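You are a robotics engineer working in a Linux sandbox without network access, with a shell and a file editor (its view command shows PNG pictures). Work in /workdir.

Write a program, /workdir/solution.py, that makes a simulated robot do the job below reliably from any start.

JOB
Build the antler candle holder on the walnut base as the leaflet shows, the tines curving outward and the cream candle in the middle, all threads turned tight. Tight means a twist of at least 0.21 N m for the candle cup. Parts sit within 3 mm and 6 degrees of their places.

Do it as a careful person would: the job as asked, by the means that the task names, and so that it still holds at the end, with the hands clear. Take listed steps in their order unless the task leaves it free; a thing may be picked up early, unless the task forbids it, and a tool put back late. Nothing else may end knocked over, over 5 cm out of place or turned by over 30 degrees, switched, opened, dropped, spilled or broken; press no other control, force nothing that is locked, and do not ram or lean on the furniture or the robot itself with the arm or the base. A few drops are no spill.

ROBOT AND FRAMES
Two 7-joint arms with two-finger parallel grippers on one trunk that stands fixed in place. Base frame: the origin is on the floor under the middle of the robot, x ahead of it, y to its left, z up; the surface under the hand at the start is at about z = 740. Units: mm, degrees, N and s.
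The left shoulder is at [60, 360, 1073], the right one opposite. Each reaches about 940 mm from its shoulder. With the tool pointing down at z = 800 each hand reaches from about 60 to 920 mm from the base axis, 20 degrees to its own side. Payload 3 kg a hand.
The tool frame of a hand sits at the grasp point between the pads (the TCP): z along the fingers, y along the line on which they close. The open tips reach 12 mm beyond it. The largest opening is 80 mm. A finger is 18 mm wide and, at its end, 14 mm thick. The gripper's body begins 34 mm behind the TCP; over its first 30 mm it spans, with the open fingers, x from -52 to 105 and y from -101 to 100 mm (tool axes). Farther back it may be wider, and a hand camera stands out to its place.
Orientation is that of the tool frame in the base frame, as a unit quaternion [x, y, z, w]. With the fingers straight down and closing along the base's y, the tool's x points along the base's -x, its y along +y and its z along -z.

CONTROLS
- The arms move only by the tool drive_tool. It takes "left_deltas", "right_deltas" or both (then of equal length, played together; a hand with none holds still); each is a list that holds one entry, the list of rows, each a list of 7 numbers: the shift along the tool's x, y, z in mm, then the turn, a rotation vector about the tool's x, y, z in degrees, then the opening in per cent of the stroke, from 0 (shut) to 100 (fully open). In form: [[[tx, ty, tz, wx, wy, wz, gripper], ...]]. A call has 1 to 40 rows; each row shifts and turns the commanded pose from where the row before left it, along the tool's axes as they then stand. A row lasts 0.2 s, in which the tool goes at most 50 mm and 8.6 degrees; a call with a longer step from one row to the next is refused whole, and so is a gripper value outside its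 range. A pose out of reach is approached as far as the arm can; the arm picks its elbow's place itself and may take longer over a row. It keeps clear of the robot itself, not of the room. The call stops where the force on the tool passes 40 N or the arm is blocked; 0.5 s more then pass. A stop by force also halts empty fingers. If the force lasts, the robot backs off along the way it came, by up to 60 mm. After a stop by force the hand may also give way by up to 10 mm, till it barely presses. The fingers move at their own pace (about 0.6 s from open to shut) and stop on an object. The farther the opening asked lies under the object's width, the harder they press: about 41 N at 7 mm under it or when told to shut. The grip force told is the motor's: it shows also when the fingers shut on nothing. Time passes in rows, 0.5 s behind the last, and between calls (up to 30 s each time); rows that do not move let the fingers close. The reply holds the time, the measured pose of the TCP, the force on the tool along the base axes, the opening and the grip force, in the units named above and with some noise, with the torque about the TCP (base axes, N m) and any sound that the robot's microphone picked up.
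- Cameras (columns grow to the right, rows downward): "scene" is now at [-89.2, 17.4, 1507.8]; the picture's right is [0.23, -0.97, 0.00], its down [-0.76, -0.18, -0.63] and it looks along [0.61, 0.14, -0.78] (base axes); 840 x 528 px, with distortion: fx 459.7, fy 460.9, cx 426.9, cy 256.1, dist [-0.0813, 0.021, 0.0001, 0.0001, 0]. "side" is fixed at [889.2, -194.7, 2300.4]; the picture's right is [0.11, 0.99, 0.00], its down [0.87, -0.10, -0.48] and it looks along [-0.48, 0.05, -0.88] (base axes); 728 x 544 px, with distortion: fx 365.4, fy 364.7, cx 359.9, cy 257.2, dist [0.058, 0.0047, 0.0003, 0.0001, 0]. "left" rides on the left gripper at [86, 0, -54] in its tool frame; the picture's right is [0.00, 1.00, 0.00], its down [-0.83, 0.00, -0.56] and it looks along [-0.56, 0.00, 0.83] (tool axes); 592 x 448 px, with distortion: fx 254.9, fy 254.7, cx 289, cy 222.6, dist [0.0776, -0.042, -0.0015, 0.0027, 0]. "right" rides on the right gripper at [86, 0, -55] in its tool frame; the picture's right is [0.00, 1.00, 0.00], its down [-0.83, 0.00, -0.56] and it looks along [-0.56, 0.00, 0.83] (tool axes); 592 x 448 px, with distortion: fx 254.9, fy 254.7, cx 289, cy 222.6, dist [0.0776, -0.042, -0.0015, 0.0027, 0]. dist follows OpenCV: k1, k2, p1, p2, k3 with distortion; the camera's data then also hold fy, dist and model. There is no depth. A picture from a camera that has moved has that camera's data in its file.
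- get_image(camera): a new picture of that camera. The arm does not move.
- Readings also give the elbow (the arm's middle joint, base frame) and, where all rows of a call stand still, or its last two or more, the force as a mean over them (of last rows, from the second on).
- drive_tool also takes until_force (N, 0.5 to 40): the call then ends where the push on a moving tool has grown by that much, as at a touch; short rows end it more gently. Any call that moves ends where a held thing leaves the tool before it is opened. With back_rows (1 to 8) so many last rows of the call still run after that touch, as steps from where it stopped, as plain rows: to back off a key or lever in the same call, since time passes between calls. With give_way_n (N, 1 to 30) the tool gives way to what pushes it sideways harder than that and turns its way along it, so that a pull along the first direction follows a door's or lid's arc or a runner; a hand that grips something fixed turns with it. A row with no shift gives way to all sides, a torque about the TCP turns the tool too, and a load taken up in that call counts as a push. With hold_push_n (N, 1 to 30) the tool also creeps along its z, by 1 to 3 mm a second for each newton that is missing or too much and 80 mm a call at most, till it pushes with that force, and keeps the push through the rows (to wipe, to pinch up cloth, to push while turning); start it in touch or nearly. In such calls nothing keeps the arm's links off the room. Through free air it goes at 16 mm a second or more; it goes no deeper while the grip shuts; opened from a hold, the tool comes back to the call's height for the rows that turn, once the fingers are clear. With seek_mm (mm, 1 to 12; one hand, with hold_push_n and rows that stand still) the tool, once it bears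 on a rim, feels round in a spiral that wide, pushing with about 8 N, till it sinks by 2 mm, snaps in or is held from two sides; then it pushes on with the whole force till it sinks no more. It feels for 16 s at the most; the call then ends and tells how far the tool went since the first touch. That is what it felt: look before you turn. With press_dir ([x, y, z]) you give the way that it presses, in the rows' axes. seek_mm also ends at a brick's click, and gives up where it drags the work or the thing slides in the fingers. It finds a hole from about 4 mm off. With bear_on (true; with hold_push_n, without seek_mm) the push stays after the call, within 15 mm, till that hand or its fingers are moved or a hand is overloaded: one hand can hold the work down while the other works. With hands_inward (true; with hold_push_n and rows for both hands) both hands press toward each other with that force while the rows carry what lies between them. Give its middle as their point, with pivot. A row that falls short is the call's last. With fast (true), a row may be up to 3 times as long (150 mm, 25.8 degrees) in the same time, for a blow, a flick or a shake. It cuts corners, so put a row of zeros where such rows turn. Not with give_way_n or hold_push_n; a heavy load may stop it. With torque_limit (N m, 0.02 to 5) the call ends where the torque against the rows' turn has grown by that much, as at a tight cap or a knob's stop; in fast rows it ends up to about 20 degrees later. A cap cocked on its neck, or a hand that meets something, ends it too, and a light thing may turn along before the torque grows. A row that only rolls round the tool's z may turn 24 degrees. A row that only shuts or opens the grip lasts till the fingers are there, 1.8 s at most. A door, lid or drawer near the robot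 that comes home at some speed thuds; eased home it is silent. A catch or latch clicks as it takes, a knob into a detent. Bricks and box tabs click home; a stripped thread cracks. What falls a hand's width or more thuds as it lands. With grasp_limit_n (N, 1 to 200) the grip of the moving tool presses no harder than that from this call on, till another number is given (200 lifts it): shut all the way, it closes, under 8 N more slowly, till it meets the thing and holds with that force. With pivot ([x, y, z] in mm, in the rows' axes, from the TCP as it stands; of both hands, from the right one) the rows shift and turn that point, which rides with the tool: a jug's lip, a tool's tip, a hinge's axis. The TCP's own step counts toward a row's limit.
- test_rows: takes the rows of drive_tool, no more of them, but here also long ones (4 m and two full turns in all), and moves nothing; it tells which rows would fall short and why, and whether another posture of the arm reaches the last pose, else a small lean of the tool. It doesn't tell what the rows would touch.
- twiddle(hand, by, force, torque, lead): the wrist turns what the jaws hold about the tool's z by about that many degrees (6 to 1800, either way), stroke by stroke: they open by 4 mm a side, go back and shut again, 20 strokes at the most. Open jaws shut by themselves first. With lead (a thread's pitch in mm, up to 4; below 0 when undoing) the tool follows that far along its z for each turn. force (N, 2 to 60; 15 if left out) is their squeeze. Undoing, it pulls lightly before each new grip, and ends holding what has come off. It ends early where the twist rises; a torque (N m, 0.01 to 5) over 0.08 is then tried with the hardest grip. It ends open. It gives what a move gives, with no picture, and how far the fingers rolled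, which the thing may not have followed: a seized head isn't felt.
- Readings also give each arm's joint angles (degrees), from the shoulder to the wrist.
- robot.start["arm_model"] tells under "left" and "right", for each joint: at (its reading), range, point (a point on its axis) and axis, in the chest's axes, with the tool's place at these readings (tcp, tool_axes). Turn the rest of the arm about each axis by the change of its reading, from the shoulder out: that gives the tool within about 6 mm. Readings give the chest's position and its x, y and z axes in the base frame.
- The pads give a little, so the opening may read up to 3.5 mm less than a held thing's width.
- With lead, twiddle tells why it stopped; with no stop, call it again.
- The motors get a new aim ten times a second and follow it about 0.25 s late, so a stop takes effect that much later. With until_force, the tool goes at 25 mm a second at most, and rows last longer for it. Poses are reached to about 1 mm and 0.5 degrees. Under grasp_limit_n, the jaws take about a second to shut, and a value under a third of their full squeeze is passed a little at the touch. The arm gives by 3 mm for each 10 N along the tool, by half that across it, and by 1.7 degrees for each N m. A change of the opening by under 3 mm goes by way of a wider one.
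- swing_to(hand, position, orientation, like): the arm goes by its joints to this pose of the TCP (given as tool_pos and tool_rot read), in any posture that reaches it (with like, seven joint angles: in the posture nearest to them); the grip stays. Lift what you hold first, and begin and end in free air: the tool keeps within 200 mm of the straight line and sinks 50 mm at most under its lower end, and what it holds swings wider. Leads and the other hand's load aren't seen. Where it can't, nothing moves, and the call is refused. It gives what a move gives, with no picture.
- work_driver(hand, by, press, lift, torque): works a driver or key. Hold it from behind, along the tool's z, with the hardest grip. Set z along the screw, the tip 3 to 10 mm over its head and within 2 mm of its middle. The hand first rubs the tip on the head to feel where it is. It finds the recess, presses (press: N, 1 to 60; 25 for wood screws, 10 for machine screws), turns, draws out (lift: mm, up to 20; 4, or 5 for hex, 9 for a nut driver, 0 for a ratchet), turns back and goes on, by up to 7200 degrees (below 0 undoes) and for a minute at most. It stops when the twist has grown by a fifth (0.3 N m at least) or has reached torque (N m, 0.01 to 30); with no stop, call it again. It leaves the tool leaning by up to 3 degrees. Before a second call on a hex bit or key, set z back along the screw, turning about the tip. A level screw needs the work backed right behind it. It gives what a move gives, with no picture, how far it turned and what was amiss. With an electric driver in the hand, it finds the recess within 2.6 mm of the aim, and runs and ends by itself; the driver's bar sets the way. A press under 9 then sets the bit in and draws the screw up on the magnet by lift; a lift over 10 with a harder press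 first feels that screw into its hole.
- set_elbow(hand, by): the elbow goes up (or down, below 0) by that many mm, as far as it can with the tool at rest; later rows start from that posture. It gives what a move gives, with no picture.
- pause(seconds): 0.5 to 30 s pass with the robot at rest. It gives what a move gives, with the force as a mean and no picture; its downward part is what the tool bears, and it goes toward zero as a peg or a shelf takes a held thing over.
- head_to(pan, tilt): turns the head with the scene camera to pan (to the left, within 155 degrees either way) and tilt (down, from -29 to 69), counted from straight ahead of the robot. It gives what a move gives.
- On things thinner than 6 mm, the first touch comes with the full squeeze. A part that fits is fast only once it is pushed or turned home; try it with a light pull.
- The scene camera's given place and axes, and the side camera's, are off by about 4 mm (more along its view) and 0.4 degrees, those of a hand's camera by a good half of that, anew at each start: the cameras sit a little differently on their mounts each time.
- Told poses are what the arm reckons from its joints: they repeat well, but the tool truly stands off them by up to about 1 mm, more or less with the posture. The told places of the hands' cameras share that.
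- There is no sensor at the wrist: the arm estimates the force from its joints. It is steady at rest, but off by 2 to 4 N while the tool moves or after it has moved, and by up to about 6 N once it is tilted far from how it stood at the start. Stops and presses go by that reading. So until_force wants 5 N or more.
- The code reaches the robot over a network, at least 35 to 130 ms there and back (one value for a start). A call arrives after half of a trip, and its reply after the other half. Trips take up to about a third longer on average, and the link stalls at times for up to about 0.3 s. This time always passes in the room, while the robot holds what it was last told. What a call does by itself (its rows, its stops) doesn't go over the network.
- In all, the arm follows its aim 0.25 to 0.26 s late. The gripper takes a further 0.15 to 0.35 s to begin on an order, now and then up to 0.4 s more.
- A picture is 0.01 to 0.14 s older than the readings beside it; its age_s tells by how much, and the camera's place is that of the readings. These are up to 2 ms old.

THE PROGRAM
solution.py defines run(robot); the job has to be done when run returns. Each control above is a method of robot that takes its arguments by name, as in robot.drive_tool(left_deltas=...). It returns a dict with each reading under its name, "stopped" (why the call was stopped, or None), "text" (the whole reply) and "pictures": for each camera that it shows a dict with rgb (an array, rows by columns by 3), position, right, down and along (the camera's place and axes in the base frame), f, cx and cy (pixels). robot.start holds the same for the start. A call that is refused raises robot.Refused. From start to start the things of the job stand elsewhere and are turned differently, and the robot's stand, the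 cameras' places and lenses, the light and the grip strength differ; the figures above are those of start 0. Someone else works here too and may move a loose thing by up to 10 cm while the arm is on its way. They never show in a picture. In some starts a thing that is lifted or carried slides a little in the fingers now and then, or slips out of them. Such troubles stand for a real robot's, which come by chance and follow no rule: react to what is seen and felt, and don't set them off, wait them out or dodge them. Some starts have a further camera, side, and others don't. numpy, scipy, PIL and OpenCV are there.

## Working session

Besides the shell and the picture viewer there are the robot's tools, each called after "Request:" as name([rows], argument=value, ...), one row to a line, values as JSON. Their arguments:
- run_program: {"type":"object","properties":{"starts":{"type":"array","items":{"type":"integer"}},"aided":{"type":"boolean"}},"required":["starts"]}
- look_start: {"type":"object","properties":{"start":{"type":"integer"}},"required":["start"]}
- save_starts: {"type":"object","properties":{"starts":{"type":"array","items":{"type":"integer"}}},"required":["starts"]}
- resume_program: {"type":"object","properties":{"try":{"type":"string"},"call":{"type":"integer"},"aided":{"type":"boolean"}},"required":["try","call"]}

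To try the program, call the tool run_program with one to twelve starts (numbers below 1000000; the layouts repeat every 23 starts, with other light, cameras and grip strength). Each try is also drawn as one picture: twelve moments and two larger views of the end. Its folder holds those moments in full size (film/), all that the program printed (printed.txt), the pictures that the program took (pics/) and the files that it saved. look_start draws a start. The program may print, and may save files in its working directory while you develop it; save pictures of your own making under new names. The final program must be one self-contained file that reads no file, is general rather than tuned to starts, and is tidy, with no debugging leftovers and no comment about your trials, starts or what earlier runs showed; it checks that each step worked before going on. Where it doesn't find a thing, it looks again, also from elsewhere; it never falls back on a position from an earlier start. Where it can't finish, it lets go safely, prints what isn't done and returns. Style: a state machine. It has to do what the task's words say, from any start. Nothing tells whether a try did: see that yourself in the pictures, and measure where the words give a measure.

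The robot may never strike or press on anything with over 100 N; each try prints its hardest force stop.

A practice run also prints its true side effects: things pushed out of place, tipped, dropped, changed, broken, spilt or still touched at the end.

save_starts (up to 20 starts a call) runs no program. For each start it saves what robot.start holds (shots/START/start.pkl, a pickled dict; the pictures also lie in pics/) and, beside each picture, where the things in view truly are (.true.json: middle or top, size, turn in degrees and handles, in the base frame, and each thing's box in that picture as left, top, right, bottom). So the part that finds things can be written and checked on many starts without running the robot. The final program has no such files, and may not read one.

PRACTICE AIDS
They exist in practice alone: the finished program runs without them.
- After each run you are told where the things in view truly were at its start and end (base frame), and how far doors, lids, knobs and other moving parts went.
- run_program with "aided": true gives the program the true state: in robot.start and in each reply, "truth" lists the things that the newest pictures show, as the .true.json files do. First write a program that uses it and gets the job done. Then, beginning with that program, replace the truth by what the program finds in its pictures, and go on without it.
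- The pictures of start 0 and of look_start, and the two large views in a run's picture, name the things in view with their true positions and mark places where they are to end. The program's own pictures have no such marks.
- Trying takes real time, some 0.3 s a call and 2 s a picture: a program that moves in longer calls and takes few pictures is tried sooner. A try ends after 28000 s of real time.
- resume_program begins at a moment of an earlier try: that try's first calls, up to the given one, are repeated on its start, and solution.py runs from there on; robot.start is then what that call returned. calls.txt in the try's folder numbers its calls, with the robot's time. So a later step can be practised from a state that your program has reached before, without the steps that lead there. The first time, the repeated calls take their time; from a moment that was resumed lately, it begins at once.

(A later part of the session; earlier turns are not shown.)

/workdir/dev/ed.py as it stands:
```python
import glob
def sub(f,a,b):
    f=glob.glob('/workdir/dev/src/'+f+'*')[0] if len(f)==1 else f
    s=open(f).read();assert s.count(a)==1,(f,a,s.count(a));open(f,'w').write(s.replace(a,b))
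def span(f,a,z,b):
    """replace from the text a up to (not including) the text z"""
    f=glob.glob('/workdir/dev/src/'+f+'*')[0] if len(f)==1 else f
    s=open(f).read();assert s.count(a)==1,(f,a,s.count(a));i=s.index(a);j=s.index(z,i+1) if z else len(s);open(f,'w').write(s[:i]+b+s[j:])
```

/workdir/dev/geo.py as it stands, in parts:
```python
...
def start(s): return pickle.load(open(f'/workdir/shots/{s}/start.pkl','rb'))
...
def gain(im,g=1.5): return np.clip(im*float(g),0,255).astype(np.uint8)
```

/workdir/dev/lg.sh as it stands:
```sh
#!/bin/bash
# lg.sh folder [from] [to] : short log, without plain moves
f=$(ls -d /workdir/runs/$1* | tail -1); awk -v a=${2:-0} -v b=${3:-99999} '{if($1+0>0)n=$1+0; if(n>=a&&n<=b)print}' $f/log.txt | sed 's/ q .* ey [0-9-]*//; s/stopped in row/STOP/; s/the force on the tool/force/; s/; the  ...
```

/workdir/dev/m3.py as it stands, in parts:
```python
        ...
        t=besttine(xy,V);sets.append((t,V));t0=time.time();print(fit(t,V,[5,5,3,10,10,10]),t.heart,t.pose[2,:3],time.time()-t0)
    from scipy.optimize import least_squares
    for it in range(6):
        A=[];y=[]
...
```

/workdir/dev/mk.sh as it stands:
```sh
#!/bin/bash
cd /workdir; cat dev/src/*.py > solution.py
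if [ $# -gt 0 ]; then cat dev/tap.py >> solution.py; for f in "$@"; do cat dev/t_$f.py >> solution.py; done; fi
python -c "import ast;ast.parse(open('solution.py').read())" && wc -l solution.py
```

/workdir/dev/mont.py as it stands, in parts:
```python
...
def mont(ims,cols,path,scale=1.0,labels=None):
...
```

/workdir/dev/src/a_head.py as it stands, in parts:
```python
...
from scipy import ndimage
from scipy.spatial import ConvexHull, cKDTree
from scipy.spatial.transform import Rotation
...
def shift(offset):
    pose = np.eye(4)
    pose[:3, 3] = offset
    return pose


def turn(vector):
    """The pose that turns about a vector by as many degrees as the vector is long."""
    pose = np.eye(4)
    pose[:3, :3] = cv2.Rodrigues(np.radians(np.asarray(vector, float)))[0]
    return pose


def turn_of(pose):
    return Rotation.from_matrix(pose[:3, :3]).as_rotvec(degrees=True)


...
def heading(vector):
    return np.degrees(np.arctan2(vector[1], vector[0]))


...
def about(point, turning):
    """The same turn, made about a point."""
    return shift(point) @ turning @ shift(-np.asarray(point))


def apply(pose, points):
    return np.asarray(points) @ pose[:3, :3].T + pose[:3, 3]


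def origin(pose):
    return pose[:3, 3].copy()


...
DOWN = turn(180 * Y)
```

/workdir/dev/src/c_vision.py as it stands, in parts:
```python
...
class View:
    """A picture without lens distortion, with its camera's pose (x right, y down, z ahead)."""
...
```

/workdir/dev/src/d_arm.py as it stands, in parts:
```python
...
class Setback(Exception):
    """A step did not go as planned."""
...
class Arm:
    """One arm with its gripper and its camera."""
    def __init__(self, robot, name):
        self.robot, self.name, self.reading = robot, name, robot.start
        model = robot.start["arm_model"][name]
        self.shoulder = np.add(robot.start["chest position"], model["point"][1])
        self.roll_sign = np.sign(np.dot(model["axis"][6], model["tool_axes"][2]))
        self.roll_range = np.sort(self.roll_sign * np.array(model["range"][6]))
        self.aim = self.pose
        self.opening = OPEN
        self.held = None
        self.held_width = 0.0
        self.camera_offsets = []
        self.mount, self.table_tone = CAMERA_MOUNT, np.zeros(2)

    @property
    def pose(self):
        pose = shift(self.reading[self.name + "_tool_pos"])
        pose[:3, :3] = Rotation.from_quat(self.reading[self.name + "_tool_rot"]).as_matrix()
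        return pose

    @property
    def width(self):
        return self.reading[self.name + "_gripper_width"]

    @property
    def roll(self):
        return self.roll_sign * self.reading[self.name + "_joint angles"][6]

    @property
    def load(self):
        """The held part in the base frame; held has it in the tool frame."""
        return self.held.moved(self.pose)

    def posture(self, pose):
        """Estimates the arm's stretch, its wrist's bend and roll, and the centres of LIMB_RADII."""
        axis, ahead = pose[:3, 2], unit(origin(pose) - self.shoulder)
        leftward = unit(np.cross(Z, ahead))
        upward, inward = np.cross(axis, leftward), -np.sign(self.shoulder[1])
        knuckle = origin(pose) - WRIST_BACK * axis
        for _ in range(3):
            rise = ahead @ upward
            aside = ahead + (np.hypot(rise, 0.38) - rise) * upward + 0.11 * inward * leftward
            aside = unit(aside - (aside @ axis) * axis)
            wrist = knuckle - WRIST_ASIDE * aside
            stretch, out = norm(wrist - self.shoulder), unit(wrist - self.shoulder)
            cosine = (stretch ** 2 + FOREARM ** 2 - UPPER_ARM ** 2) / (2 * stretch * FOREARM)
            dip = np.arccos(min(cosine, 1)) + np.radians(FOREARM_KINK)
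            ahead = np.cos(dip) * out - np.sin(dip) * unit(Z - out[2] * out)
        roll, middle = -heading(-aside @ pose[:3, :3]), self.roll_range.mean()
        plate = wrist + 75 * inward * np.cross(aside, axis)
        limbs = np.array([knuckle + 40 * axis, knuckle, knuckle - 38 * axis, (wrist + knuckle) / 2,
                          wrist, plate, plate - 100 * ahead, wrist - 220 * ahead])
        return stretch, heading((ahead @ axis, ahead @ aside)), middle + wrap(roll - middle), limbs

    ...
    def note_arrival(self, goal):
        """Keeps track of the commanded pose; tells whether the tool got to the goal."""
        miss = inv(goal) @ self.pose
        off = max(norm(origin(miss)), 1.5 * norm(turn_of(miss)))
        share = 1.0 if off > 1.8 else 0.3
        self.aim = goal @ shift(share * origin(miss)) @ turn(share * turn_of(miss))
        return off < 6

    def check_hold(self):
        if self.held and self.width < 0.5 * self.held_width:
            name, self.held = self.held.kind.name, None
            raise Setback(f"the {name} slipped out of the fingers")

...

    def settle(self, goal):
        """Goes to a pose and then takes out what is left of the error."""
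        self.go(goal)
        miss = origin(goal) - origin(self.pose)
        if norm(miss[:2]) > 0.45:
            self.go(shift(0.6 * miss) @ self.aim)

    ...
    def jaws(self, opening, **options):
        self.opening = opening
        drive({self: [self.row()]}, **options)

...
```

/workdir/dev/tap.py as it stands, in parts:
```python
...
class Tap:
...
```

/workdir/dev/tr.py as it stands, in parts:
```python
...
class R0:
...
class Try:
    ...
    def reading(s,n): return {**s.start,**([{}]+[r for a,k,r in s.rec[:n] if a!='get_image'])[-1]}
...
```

```bash
cd /workdir; head -18 /tmp/top.log; dev/lg.sh 014_start13 0 210
```

```text
== wake left 4 tine call 0 real 0
 chose tine [487.4 263. 748.7] right HAND_OVER lean 0 open 34
 locate tine 0.87 at [487.3 261.9 749. ] moved [-0. -1.1 0.2] turn [-0.8 1.1 -0. ]
21 r 9 until_for=9.0 t 47.8 p [501. 263.1 754.6] F [0 2 -2] w 34.1 0
22 r 1 grasp_lim=200 t 49.0 p [500.9 262.9 754.5] F [1 2 -1] w 16.6 31
== hand_over left 4 tine call 23 real 127
 fit tine 0.78 at [470.8 11.2 859. ] moved [0.7 -0.3 0. ] turn [-2.1 1.8 0.3]
32 l 8 until_for=9.0 t 68.1 p [463.8 27.7 880.9] F [0 3 0] w 27.7 0
33 l 1 grasp_lim=200 t 69.2 p [463.8 27.7 880.8] F [0 3 -1] w 12.5 31
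== mount left 4 tine call 35 real 177
 fit tine 0.56 at [650.8 67.4 847.7] moved [-0.9 0.2 0.5] turn [-1.3 0. -0.5]
 fit base 0.70 at [623. 137.2 778.8] moved [-0.4 -0.2 0.8] turn [0. 0. -0.]
40 l 8 until_for=8.0 t 85.1 p [663.7 66.9 830.5] F [-2 4 6] w 12.5 31
41 l 2 until_for=18.0 t 86.0 p [665. 66.7 830.5] F [-2 5 13] w 12.5 31
 fit base 0.63 at [623.1 137.1 778.8] moved [0.2 -0.1 0.8] turn [0. -0. -0.2]
 chose tine [424.4 408.4 750.5] left SET_DOWN lean 0 open 34
 locate tine 0.84 at [424. 408.8 750.6] moved [-0.4 0.4 0.1] turn [-0.2 0.4 0.6]
49 l 9 until_for=9.0 t 100.8 p [424. 421.8 754.1] F [1 3 0] w 34.5 0
50 l 1 grasp_lim=200 t 101.9 p [424. 421.8 754. ] F [1 2 0] w 16.6 31
== set_down left 3 tine call 51 real 243
53 l 6 until_for=6.0 t 110.2 p [470.6 -71.4 754.1] F [0 3 -2] w 16.6 31 STOP 6 (left hand): force changed by as much as was asked
 chose tine [459.3 -78.8 750.6] right HAND_OVER lean 0 open 34
 locate tine 0.90 at [459.5 -78.9 750.7] moved [0.1 -0.1 0.1] turn [-0.1 -0.9 -0.9]
63 r 9 until_for=9.0 t 131.4 p [469.1 -71.3 753. ] F [0 0 -1] w 34.6 0
64 r 1 grasp_lim=200 t 132.7 p [469.2 -71.4 752.9] F [0 0 -1] w 16.5 31
== hand_over left 3 tine call 65 real 294
 fit tine 0.85 at [470. 9.4 859.1] moved [1. 2.1 -0.1] turn [-0.3 2.2 -0.3]
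73 l 8 until_for=9.0 t 151.8 p [464.1 24.9 881.8] F [2 1 0] w 27.0 0
74 l 1 grasp_lim=200 t 152.9 p [464.2 25.2 881.7] F [2 1 1] w 12.5 31
== mount left 3 tine call 76 real 342
 fit tine 0.56 at [594.4 67.6 848.3] moved [1.3 0.2 -0.1] turn [0.9 0.2 -0.9]
 fit base 0.73 at [623.8 137.5 779.1] moved [0.6 0.5 1.1] turn [0. -0. 0.3]
81 l 8 until_for=8.0 t 165.7 p [583.9 68.1 831.3] F [0 -1 2] w 12.5 31
82 l 2 until_for=18.0 t 166.6 p [584.2 67.8 830.7] F [0 0 12] w 12.5 31
 fit base 0.69 at [623.9 137.4 779.1] moved [0.1 -0.1 1.1] turn [0. -0. 0.1]
 chose tine [750.8 317. 751.2] left SET_DOWN lean 12 open 29
 locate tine 0.77 at [750. 316.8 751.3] moved [-0.7 -0.2 0.1] turn [-3.8 0.1 0.4]
90 l 9 until_for=9.0 t 181.9 p [763.7 311.5 758.5] F [-2 1 1] w 28.5 0
91 l 1 grasp_lim=200 t 183.1 p [763.6 311.5 758.4] F [-1 1 0] w 16.4 31
== set_down left 2 tine call 92 real 394
94 l 6 until_for=6.0 t 193.8 p [473.4 -85.9 758.5] F [0 2 1] w 16.4 31 STOP 6 (left hand): force changed by as much as was asked
 chose tine [458.9 -77.2 752.8] right HAND_OVER lean 0 open 35
99 l 15 t 202.4 p [388. 305.9 986.4] F [-1 0 0] w 80.0 0 the left forearm leant on something, up to 36 N STOP 13 (left hand): the arm was blocked
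!! Setback('STOP 13 (left hand): the arm was blocked
== recover left 2 tine call 99 real 428
== survey left 2 tine call 99 real 428
 chose tine [458.9 -77.2 752.8] right HAND_OVER lean 0 open 35
 locate tine 0.96 at [464.1 -79.3 752.7] moved [5.2 -2.1 -0.1] turn [1.6 -3.2 -0.5]
121 r 9 until_for=9.0 t 234.2 p [476.8 -83.8 754.8] F [3 1 0] w 34.5 0
122 r 1 grasp_lim=200 t 235.4 p [476.8 -83.8 754.8] F [3 0 0] w 16.5 31
== hand_over left 2 tine call 123 real 471
 fit tine 0.73 at [469.1 12.7 861.4] moved [0.2 5. 0.3] turn [1. 1.3 -1. ]
132 l 9 until_for=9.0 t 253.6 p [463.4 28.6 883.7] F [0 2 0] w 27.6 0
133 l 1 grasp_lim=200 t 254.8 p [463.2 28.4 883.9] F [-1 1 -1] w 12.3 32
== mount left 2 tine call 135 real 509
 fit tine 0.57 at [652.3 166.9 847.5] moved [-1. -1.3 -0.6] turn [-0.3 -0.4 -0.2]
 fit base 0.61 at [623.5 136.5 779.3] moved [-0.4 -0.9 1.3] turn [0. 0. -0.2]
141 l 8 until_for=8.0 t 273.0 p [663.9 166.2 831.7] F [1 3 3] w 12.3 31
142 l 2 until_for=18.0 t 274.0 p [665. 166.4 831.5] F [-1 2 10] w 12.3 31
 fit base 0.51 at [623. 136.8 778.9] moved [-0.5 0.4 0.9] turn [0. 0. 0.3]
 fit base 0.41 at [623.3 137. 779.1] moved [-2.4 2.4 1.1] turn [-0. 0. -3.1]
 fit base 0.44 at [622.6 136.6 779. ] moved [1.1 -1.8 1. ] turn [0. 0. 3.6]
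 fit base 0.37 at [627.2 137.8 778. ] moved [-0.7 4.8 0. ] turn [-0. -0. -3.5]
 fit base 0.31 at [621.1 135.6 780. ] moved [1.5 -4.9 2. ] turn [0. 0. 4.5]
 fit base 0.08 at [630.6 132.8 777.9] moved [-0.3 1.6 -0.1] turn [-0. -0. -1.]
 fit base 0.15 at [613.6 137. 778.3] moved [-3.8 -6.3 0.3] turn [0. -0. 0.9]
 fit base 0.05 at [634.5 130.9 778.3] moved [-0.2 1.6 0.3] turn [-0. 0. 0.]
 fit base 0.06 at [613.3 144.5 777.9] moved [-1.9 -2.4 -0.1] turn [0. -0. 0.3]
!! Setback('the base is not where it was')
== recover left 1 tine call 145 real 560
== survey left 1 tine call 146 real 563
 chose tine [782.9 500. 751.4] left SET_DOWN lean 4 open 63
 locate tine 0.90 at [782.1 497.2 751.6] moved [-0.8 -2.7 0.2] turn [2.8 -2.4 0.2]
168 l 9 until_for=9.0 t 319.6 p [792.8 490.7 758.5] F [0 1 1] w 62.9 0
169 l 1 grasp_lim=200 t 321.2 p [792.7 490.6 758.3] F [0 1 1] w 16.4 31
== set_down left 1 tine call 170 real 647
173 l 6 until_for=6.0 t 338.5 p [467.8 -90.2 760.6] F [1 0 0] w 16.2 31 STOP 6 (left hand): force changed by as much as was asked
 chose tine [461.6 -78.1 755.4] right HAND_OVER lean 0 open 34
 locate tine 0.92 at [463.8 -81.5 755.2] moved [2.1 -3.4 -0.2] turn [-1.1 0. -1.1]
183 r 9 until_for=9.0 t 359.5 p [472.2 -91.4 756.3] F [2 1 -1] w 34.5 0
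184 r 1 grasp_lim=200 t 360.6 p [472. -92.3 756. ] F [1 0 0] w 16.6 31
== hand_over left 1 tine call 185 real 723
 fit tine 0.64 at [467.9 8.7 860.5] moved [-1.5 0.9 -0.7] turn [5.6 -2.2 -1.9]
193 l 9 until_for=9.0 t 378.0 p [459.6 22.9 881.8] F [1 0 2] w 27.7 0
194 l 1 grasp_lim=200 t 379.1 p [460.8 25.5 881.2] F [3 6 0] w 13.1 31
== mount left 1 tine call 196 real 771
 fit tine 0.45 at [595. 169.5 850.5] moved [1.9 3.4 2. ] turn [-0.3 -1.3 7.7]
 fit base 0.64 at [624.1 137.1 778.7] moved [0.6 0.6 0.7] turn [0. -0. 0.1]
202 l 8 until_for=8.0 t 393.2 p [583.4 167.6 843.5] F [0 1 1] w 13.0 32 STOP 5 (left hand): force changed by as much as was asked
203 l 7 until_for=18.0 t 394.8 p [584.6 167.7 843.2] F [0 2 3] w 13.0 31 STOP 5 (left hand): force changed by as much as was asked
!! Setback('the tine does not go home')
== recover left 1 tine call 203 real 801
== set_down left 1 tine call 204 real 806
!! Setback('there is no free place for the tine')
== recover left 1 tine call 204 real 806head: cannot open '/tmp/top.log' for reading: No such file or directory
```

```bash
cd /workdir; grep -h -B3 blocked runs/014_start{3,13,2}/log.txt | grep -v '^!!\|pic' | cut -c1-170 | head -30
```

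```text
== choose left 4 tine call 30 real 167
    chose tine [345.  119.6 751.3] right HAND_OVER lean 0 open 34
31 l dri 29 t 75.1 p [380.  197.5 913.1] F [0 2 0] Tz -0.06 w 79.8 0 q -101 21 124 157 -26 45 -94 ey 443 the left forearm leant on something, up to 24 N stopped in row 12
--
43 r dri 14 t 92.2 p [ 498.   -75.5 1035.5] F [ 1 -1 -2] Tz -0.18 w 80.0 0 q 28 5 2 115 8 73 27 ey -305
46 l dri 9 t 94.8 p [ 563.1  430.7 1031.5] F [0 3 0] Tz 0.06 w 79.8 0 q -108 15 107 129 -34 61 -72 ey 438 the left forearm leant on something, up to 125 N hardest press o
--
58 r dri 14 t 110.5 p [ 498.7  -74.4 1035.7] F [ 0 -2 -1] Tz 0.05 w 80.0 0 q 30 5 0 115 8 73 27 ey -303 hardest press of base, trunk or arm so far: 43 N
61 l dri 9 t 113.1 p [ 552.9  428.1 1031. ] F [0 2 0] Tz -0.01 w 79.8 0 q -113 15 113 131 -34 60 -72 ey 439 the left forearm leant on something, up to 97 N hardest press 
--
73 r dri 14 t 128.8 p [ 498.8  -74.2 1035.2] F [ 2 -1 -2] Tz -0.19 w 80.0 0 q 33 5 -2 115 8 73 27 ey -302 hardest press of base, trunk or arm so far: 43 N
76 l dri 9 t 131.3 p [ 559.   430.7 1031.1] F [0 2 1] Tz -0.12 w 79.8 0 q -111 15 110 130 -34 60 -72 ey 438 the left forearm leant on something, up to 143 N hardest press
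--
== choose left 2 tine call 98 real 424
    chose tine [458.9 -77.2 752.8] right HAND_OVER lean 0 open 35
99 l dri 15 t 202.4 p [388.  305.9 986.4] F [-1  0  0] Tz -0.16 w 80.0 0 q 28 -32 -20 161 -14 53 14 ey 433 the left forearm leant on something, up to 36 N stopped in row 
--
== choose left 3 tine call 57 real 282
    chose tine [639.1  64.2 751.8] right HAND_OVER lean 0 open 35
58 l dri 13 t 122.1 p [413.4 343.9 987.4] F [0 1 0] Tz -0.09 w 79.8 0 q 27 -32 -27 161 -17 47 9 ey 441 the left forearm leant on something, up to 48 N stopped in row 11 (
```

```bash
cd /workdir/dev; python - <<'E'
from tr import *
T=Try('014_start3');m=T.start['arm_model']
for h in m:
    print(h)
    for k,v in m[h].items(): print(' ',k,np.round(v,2).tolist())
def fk(h,q,st):
    M=st['arm_model'][h];P=shift(st['chest position']);pts=[]
    for a,p,ax,at in zip(q,M['point'],M['axis'],M['at']):
        pts.append(apply(P,p));P=P@about(p,turn((a-at)*np.array(ax)))
    t=shift(M['tcp']);t[:3,:3]=np.transpose(M['tool_axes']);return P@t,np.array(pts)
for n,k,r in T.rec[10:80:9]:
    if n!='get_image':
        t,p=fk('left',r['left_joint angles'],T.start);print(origin(t)-r['left_tool_pos'],turn_of(inv(t)@np.block([[Rotation.from_quat(r['left_tool_rot']).as_matrix(),np.zeros((3,1))],[np.zeros(3),1]])),p[3]-r['left_elbow'],r['left_elbow'])
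E
grep -h "ey " ../runs/01[34]*/log.txt | grep ' l dri' | sed 's/.* p \(\[[^]]*\]\).* q \(.*\) ey \([0-9]*\)\(.*\)/\3 \1 \2 \4/' | sort -n | tail -22 | cut -c1-110
```

```text
left
  at [-4.02, -21.83, 1.45, 138.64, 0.61, 63.17, -2.96]
  range [[-164.0, 164.0], [-99.0, 99.0], [-164.0, 164.0], [6.0, 174.0], [-164.0, 164.0], [-33.0, 179.0], [-209.0, 119.0]]
  point [[60.0, 360.0, 0.0], [60.0, 360.0, 0.0], [-57.2, 351.8, 293.3], [19.3, 355.0, 324.0], [398.8, 373.7, 224.4], [398.8, 373.7, 224.4], [486.7, 378.2, 117.4]]
  axis [[0.0, 0.0, -1.0], [-0.07, 1.0, 0.0], [0.37, 0.03, -0.93], [-0.05, 1.0, 0.01], [-0.89, -0.05, 0.45], [-0.05, 1.0, 0.0], [-0.0, 0.0, 1.0]]
406 [ 520.   431.6 1035.2] 31 -14 -34 138 -28 57 -76 
412 [922.4 438.8 755.3] -12 80 12 49 -15 18 -180 
412 [922.4 439.7 755.4] -12 80 12 49 -15 18 -180 
417 [912.3 439.6 808.2] -13 68 11 64 -13 15 -179 
418 [455.1  49.3 912.4] -45 27 76 154 2 -7 -162 
419 [911.  438.5 807.1] -13 68 11 63 -15 17 -179 
419 [911.1 438.5 807.3] -13 68 11 63 -15 17 -179 
419 [914.2 439.3 796.9] -13 70 12 61 -15 16 -178 
426 [450.7  55.  926. ] -52 26 83 155 0 -4 -163 
427 [450.8  55.1 926. ] -52 26 83 155 0 -4 -163 
431 [737.6 484.5 808.8] -17 45 8 93 -8 43 90 
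433 [388.  305.9 986.4] 28 -32 -20 161 -14 53 14  the left forearm leant on something, up to 36 N stopped in r
434 [735.6 484.6 808.3] -18 44 8 93 -9 43 91 
434 [735.6 484.7 808.1] -18 44 8 93 -9 43 91 
434 [737.4 484.5 797.5] -18 46 8 93 -9 42 91 
435 [737.2 484.3 753.6] -17 51 7 91 -9 39 91 
436 [737.2 484.3 753.7] -17 51 7 91 -9 39 91 
438 [ 559.   430.7 1031.1] -111 15 110 130 -34 60 -72  the left forearm leant on something, up to 143 N hardes
438 [ 563.1  430.7 1031.5] -108 15 107 129 -34 61 -72  the left forearm leant on something, up to 125 N hardes
439 [ 552.9  428.1 1031. ] -113 15 113 131 -34 60 -72  the left forearm leant on something, up to 97 N hardest
441 [413.4 343.9 987.4] 27 -32 -27 161 -17 47 9  the left forearm leant on something, up to 48 N stopped in ro
443 [380.  197.5 913.1] -101 21 124 157 -26 45 -94  the left forearm leant on something, up to 24 N stopped inTraceback (most recent call last):
  File "<stdin>", line 5, in <module>
    return _wrapfunc(a, 'round', decimals=decimals, out=out)
    return _wrapit(obj, method, *args, **kwds)
    result = getattr(arr, method)(*args, **kwds)
numpy._core._exceptions._UFuncOutputCastingError: Cannot cast ufunc 'multiply' output from dtype('float64') to dtype('bool') with casting rule 'same_kind'
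```

```bash
cd /workdir/dev; cat > m8.py <<'E'
from tr import *
T=Try('014_start3');m=T.start['arm_model']
print({k:v for k,v in m['left'].items() if k not in('at','range','point','axis')});print(m['right']['range'],np.round(m['right']['axis'],1).tolist(),m['right']['at'],list(m))
def fk(h,q,st):
    M=st['arm_model'][h];P=shift(st['chest position']);pts=[]
    for a,p,ax,at in zip(q,M['point'],M['axis'],M['at']):
        pts.append(apply(P,p));P=P@about(p,turn((a-at)*np.array(ax)))
    t=shift(M['tcp']);t[:3,:3]=np.transpose(M['tool_axes']);return P@t,np.array(pts)
for n,k,r in T.rec[10:80:9]:
    if n!='get_image':
      for h in('left','right'):
        t,p=fk(h,r[h+'_joint angles'],T.start);print(h,origin(t)-r[h+'_tool_pos'],p[3]-r[h+'_elbow'],r[h+'_elbow'])
E
python m8.py; grep -h " dri" ../runs/014_start18/log.txt | sed 's/ dri.* p \(\[[^]]*\]\).* q \(.*\) ey \([0-9-]*\).*/ \1 \2 | \3/' | awk '$1>=16' | awk 'NR%3==0' | head -32
```

```text
{'slides': [False, False, False, False, False, False, False], 'tcp': [486.7, 378.2, 17.4], 'tool_axes': [[-1.0, 0.0002, -0.0003], [0.0002, 1.0, 0.0], [0.0003, 0.0, -1.0]]}
[[-164.0, 164.0], [-99.0, 99.0], [-164.0, 164.0], [6.0, 174.0], [-164.0, 164.0], [-33.0, 179.0], [-209.0, 119.0]] [[0.0, 0.0, 1.0], [-0.3, 1.0, 0.0], [0.2, 0.1, 1.0], [-0.4, 0.9, 0.0], [0.8, 0.4, -0.5], [-0.4, 0.9, 0.0], [-0.0, -0.0, -1.0]] [17.63, 14.13, 5.44, 104.4, -1.51, 61.59, 23.6] ['left', 'right']
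left [ 0.15 -0.37 -0.46] [0.4  0.2  0.55] [303.1, 392.1, 1287.9]
right [-0.04  0.79  0.55] [ 0.55 -0.04  0.15] [154.9, -308.0, 1381.0]
left [0.07 0.56 0.77] [ 0.15  0.21 -0.13] [333.8, 434.0, 1235.0]
right [0.34 0.03 0.38] [0.45 0.5  0.05] [-39.0, -390.0, 1383.0]
left [ 0.02 -0.17  0.39] [-0.18  0.3   0.56] [223.8, 385.0, 1354.1]
right [ 0.44 -0.17  0.18] [ 0.45 -0.5   0.15] [-39.0, -389.0, 1382.9]
left [0.37 0.5  0.24] [ 0.33 -0.2   0.23] [135.0, 320.0, 1388.1]
right [0.4  0.07 0.46] [0.05 0.72 0.35] [156.0, -305.2, 1380.0]
19 r [500.2 231.2 808.6] 46 53 10 77 -10 50 -42 | -133
22 r [500.3 231.1 753.5] 46 59 9 75 -11 46 -42 | -124
25 l [451.2  54.5 925.6] 29 2 12 145 84 17 -136 | 302
30 l [455.1  49.3 912.4] -45 27 76 154 2 -7 -162 | 418
33 r [469.9  -0.2 849.4] -43 69 69 142 8 -5 -99 | -513
36 l [459.1  60.3 873.2] 35 15 5 129 -17 48 -35 | 261
40 l [460.7  60.8 831.9] 35 21 4 128 -19 45 -35 | 246
43 l [461.9  48.4 869.9] 35 18 6 126 -17 50 -36 | 254
48 l [591.6 501.2 800.5] 0 27 -15 131 -28 14 92 | 380
51 l [590.8 500.2 810.5] 2 26 -16 132 -27 15 92 | 377
54 l [ 543.2 -102.7  759.3] 23 66 38 70 -48 81 -158 | 192
57 l [ 586.7 -126.1  859.3] 14 60 44 70 -37 75 -151 | 229
62 r [ 559.8 -112.5  809.2] -33 51 60 120 -63 48 -58 | -449
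65 r [ 554.5 -114.3  754.6] -30 56 54 118 -68 45 -56 | -445
68 l [450.6  55.  986.3] 13 -9 26 148 74 23 -123 | 319
73 l [455.8  51.4 976.4] 10 -6 29 146 72 23 -33 | 314
76 r [469.8  -0.5 910.7] -50 72 68 140 -55 3 -41 | -547
79 l [454.8 138.4 872.2] 6 5 23 150 34 20 -90 | 317
83 l [457.2 139.9 831.1] 2 13 26 148 35 15 -91 | 318
86 l [457.5 152.3 867. ] 0 6 27 150 36 21 -91 | 322
91 l [914.2 439.3 796.9] -13 70 12 61 -15 16 -178 | 419
94 l [912.3 439.6 808.2] -13 68 11 64 -13 15 -179 | 417
97 l [515.2 -75.1 758.6] 95 58 -45 116 14 9 -102 | 57
101 l [ 369.4  402.5 1019. ] 128 53 -137 161 36 68 -38 | 154
105 r [480.5 -77.1 799.7] -102 -33 138 129 40 37 9 | -153
108 r [481.3 -76.9 809.2] -101 -32 137 129 38 39 10 | -157
112 l [451.7  47.5 930.7] 139 -8 -97 147 59 7 -202 | 332
116 l [462.   25.  883.8] 161 -24 -118 146 40 -8 -186 | 345
119 r [470.4 -60.5 884.7] -113 -19 135 140 102 64 -147 | -238
123 l [559.4  67.6 853.9] 160 -50 -118 109 -60 72 -15 | 381
126 l [560.1  63.6 846. ] 160 -53 -117 108 -63 74 -14 | 385
```

```bash
cd /workdir/dev; python - <<'E'
from ed import *
sub('d','''        model = robot.start["arm_model"][name]
        self.shoulder = np.add(robot.start["chest position"], model["point"][1])
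''','''        self.model = model = robot.start["arm_model"][name]
        self.chest = shift(robot.start["chest position"])
        self.shoulder = apply(self.chest, model["point"][1])
''')
sub('d','''    @property
    def roll(self):
        return self.roll_sign * self.reading[self.name + "_joint angles"][6]
''','''    @property
    def joints(self):
        return np.array(self.reading[self.name + "_joint angles"])

    @property
    def roll(self):
        return self.roll_sign * self.joints[6]
''')
sub('d','''    def posture(self, pose):''','''    def forward(self, joints):
        """The tool's pose and the places of the elbow and the wrist at some joint angles."""
        model, motion, places = self.model, self.chest, []
        for change, point, axis in zip(joints - model["at"], model["point"], np.array(model["axis"])):
            places.append(apply(motion, point))
            motion = motion @ about(point, turn(change * axis))
        tool = shift(model["tcp"])
        tool[:3, :3] = np.transpose(model["tool_axes"])
        return motion @ tool, places[3], places[4]

    def joints_for(self, pose, elbow_limit):
        """Joint angles that reach a pose with the elbow up, and no farther left than a limit."""
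        _, bend, roll, limbs = self.posture(pose)
        low, high = np.transpose(self.model["range"])

        def misses(joints):
            tool, elbow, wrist = self.forward(joints)
            return np.r_[((tool - pose)[:3] * (200, 200, 200, 1)).ravel(),
                         0.01 * joints[2], 0.01 * (wrist - limbs[4]), 0.1 * max(0, elbow[1] - elbow_limit),
                         0.1 * (joints - joints.clip(low + 12, high - 12))]

        pan = heading(limbs[4] - self.shoulder) * self.model["axis"][0][2]
        return least_squares(misses, [pan, 30, 0, 100, 0, bend, self.roll_sign * roll], ftol=1e-4).x

    def posture(self, pose):''')
sub('a','from scipy.spatial import C','from scipy.optimize import least_squares\nfrom scipy.spatial import C')
sub('d','''    def settle(self''','''    def swing(self, goal, joints):
        """Goes to a pose by the joints, ending in a given posture."""
        self.reading = self.robot.swing_to(
            hand=self.name, position=origin(goal).tolist(), like=joints.tolist(),
            orientation=Rotation.from_matrix(goal[:3, :3]).as_quat().tolist())
        arrived = self.note_arrival(goal)
        self.check_hold()
        if self.reading["stopped"] or not arrived:
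            raise Setback(self.reading["stopped"] or "an arm fell short of its goal")

    def settle(self''')
E
cat > t_swing.py <<'E'
def run(robot):
    robot=Tap(robot);a=Arm(robot,'left')
    for p,yaw,lean in(((700,330,900),90,0),((520,100,900),-120,20),((520,130,870),-120,20),((430,380,1000),0,0)):
        g=shift(p)@turn(yaw*Z)@DOWN@turn(lean*Y);t=time.time();q=a.joints_for(g,370);print(q,'%.2f'%(time.time()-t));t=time.time()
        a.swing(g,q);print(a.joints,robot.t,'%.1f'%(time.time()-t),origin(a.pose)-p,turn_of(inv(g)@a.pose));a.jaws(80.);print(origin(a.pose)-p,robot.t)
    print(robot.rec[0][2]['text'][-250:])
    pickle.dump((robot.start,robot.rec),open('rec.pkl','wb'))
E
./mk.sh swing
```

```text
1767 solution.py
```

Request:
run_program(starts=[3], aided=true)

```text
start 3: the program ran to its end; ended at 14 s after 8 calls; force stops 0; side effects: none; picture: runs/015_start3/film.png
truly, at the start (base frame, mm): walnut base middle [624.0, 117.0, 797.0], turned -90.0 degrees; knobbly antler crown middle [632.0, -181.0, 753.0], turned -26.0 degrees; antler sleeve middle [512.0, 17.0, 757.0], turned -47.0 degrees; drip pan middle [488.0, -91.0, 745.0], turned -134.0 degrees; candle middle [616.0, 334.0, 783.0], turned 90.0 degrees; antler sleeve middle [746.0, -24.0, 757.0], turned -48.0 degrees; drip pan middle [800.0, -137.0, 745.0], turned -104.0 degrees; candle middle [546.0, 334.0, 783.0], turned 90.0 degrees; antler sleeve middle [717.0, -210.0, 757.0], turned -113.0 degrees; drip pan middle [697.0, -102.0, 745.0], turned 168.0 degrees; candle middle [741.0, 277.0, 778.0], turned -160.0 degrees; antler tine middle [459.0, 477.0, 746.0], turned -101.0 degrees; antler tine middle [530.0, 243.0, 746.0], turned -144.0 degrees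; antler tine middle [864.0, 428.0, 746.0], turned -51.0 degrees; antler tine middle [726.0, 497.0, 746.0], turned -11.0 degrees; candle cup middle [765.0, 118.0, 756.0], turned -73.0 degrees
truly, at the end (base frame, mm): walnut base middle [624.0, 117.0, 797.0], turned -90.0 degrees; knobbly antler crown middle [632.0, -181.0, 753.0], turned -26.0 degrees; antler sleeve middle [512.0, 17.0, 757.0], turned -47.0 degrees; drip pan middle [488.0, -91.0, 745.0], turned -134.0 degrees; candle middle [616.0, 334.0, 783.0], turned 90.0 degrees; antler sleeve middle [746.0, -24.0, 757.0], turned -48.0 degrees; drip pan middle [800.0, -137.0, 745.0], turned -104.0 degrees; candle middle [546.0, 334.0, 783.0], turned 90.0 degrees; antler sleeve middle [717.0, -210.0, 757.0], turned -113.0 degrees; drip pan middle [697.0, -102.0, 745.0], turned 168.0 degrees; candle middle [741.0, 277.0, 778.0], turned -160.0 degrees; antler tine middle [459.0, 477.0, 746.0], turned -101.0 degrees; antler tine middle [530.0, 243.0, 746.0], turned -144.0 degrees; antler tine middle [864.0, 428.0, 746.0], turned -51.0 degrees; antler tine middle [726.0, 497.0, 746.0], turned -11.0 degrees; candle cup middle [765.0, 118.0, 756.0], turned -73.0 degrees
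[ -1.6  27.7   4.7 106.5  -3.   46.   94.6] 0.02
[  0.4  27.7   2.4 106.3  -1.6  46.2  94. ] 3.1 4.2 [ 0.3  0.5 -0.3] [-0.2  0.  -0.3]
[ 0.1  0.5 -0.2] 3.9
[ 32.8  13.    0.9 129.5 -30.3  43.  -63. ] 0.03
[ 30.2  13.1   3.6 129.3 -31.3  43.4 -62.2] 8.4 7.6 [-0.1 -0.3  0. ] [-0.1  0.2 -0.1]
[ 0.1 -0.2  0. ] 9.2
[ 29.7  14.6   0.4 132.8 -34.2  37.7 -61.6] 0.02
[ 28.5  14.6   1.6 132.8 -34.8  37.9 -61. ] 10.1 1.4 [-0.4  0.   0.2] [ 0.   0.1 -0.2]
[-0.3  0.   0.4] 10.9
[  0.9 -25.9  -4.1 156.3  -2.4  49.6  -1.3] 0.05
[  1.1 -25.9  -4.4 156.3  -2.4  49.6  -1.4] 13.2 4.2 [-0.1  0.2  0.2] [0.1 0.  0.1]
[0.  0.2 0.1] 13.9
pper_force: 0.1
right_joint angles: [17.6, 14.1, 5.4, 104.4, -1.5, 61.6, 23.6]
right_elbow: [207.1, -305.1, 1358.9]
chest position: [0.1, 0.1, 1073.1]
chest axes: [[1.0, -0.0001, 0.0], [0.0001, 1.0, 0.0], [0.0, 0.0, 1.0]]
head pan, tilt: [12.8, 47.8]
```

```bash
cd /workdir/dev; ls ../runs/015_start3/film | tr '\n' ' '; cat > m8.py <<'E'
from tr import *
f='/workdir/runs/015_start3';st,rec=pickle.load(open(f+'/rec.pkl','rb'));a=Arm(R0(st),'left');v=View(st['pictures']['scene']);P=st['pictures']['scene']
Q=[np.array(st['left_joint angles'])]+[np.array(r['left_joint angles']) for n,k,r in rec if n=='swing_to'];ims=[]
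def pr(p): return cv2.projectPoints(apply(inv(v.pose),p),np.zeros(3),np.zeros(3),v.lens,np.array(P['dist']))[0][:,0]
for fn in sorted(glob.glob(f+'/film/*'))[3:9]:
    im=gain(cv2.imread(fn)[...,::-1].astype(np.float32),1.5).copy()
    F=[a.forward(q) for q in np.linspace(Q[1],Q[2],11)]
    for i,(t,e,w) in enumerate(F):
        px=pr(np.array([origin(t),apply(t,(0,0,-207.)),w,e])).round().astype(np.int32);cv2.polylines(im,[px],False,(255,0,0),1)
    ims.append(im[:400,:640])
mont(ims,3,'../v/a.png')
E
python m8.py
```

```text
00_0s.png 01_0s.png 02_8s.png 03_8s.png 04_8s.png 05_8s.png 06_14s.png 07_14s.png 08_14s.png 09_14s.png 10_14s.png 11_14s.png 
```

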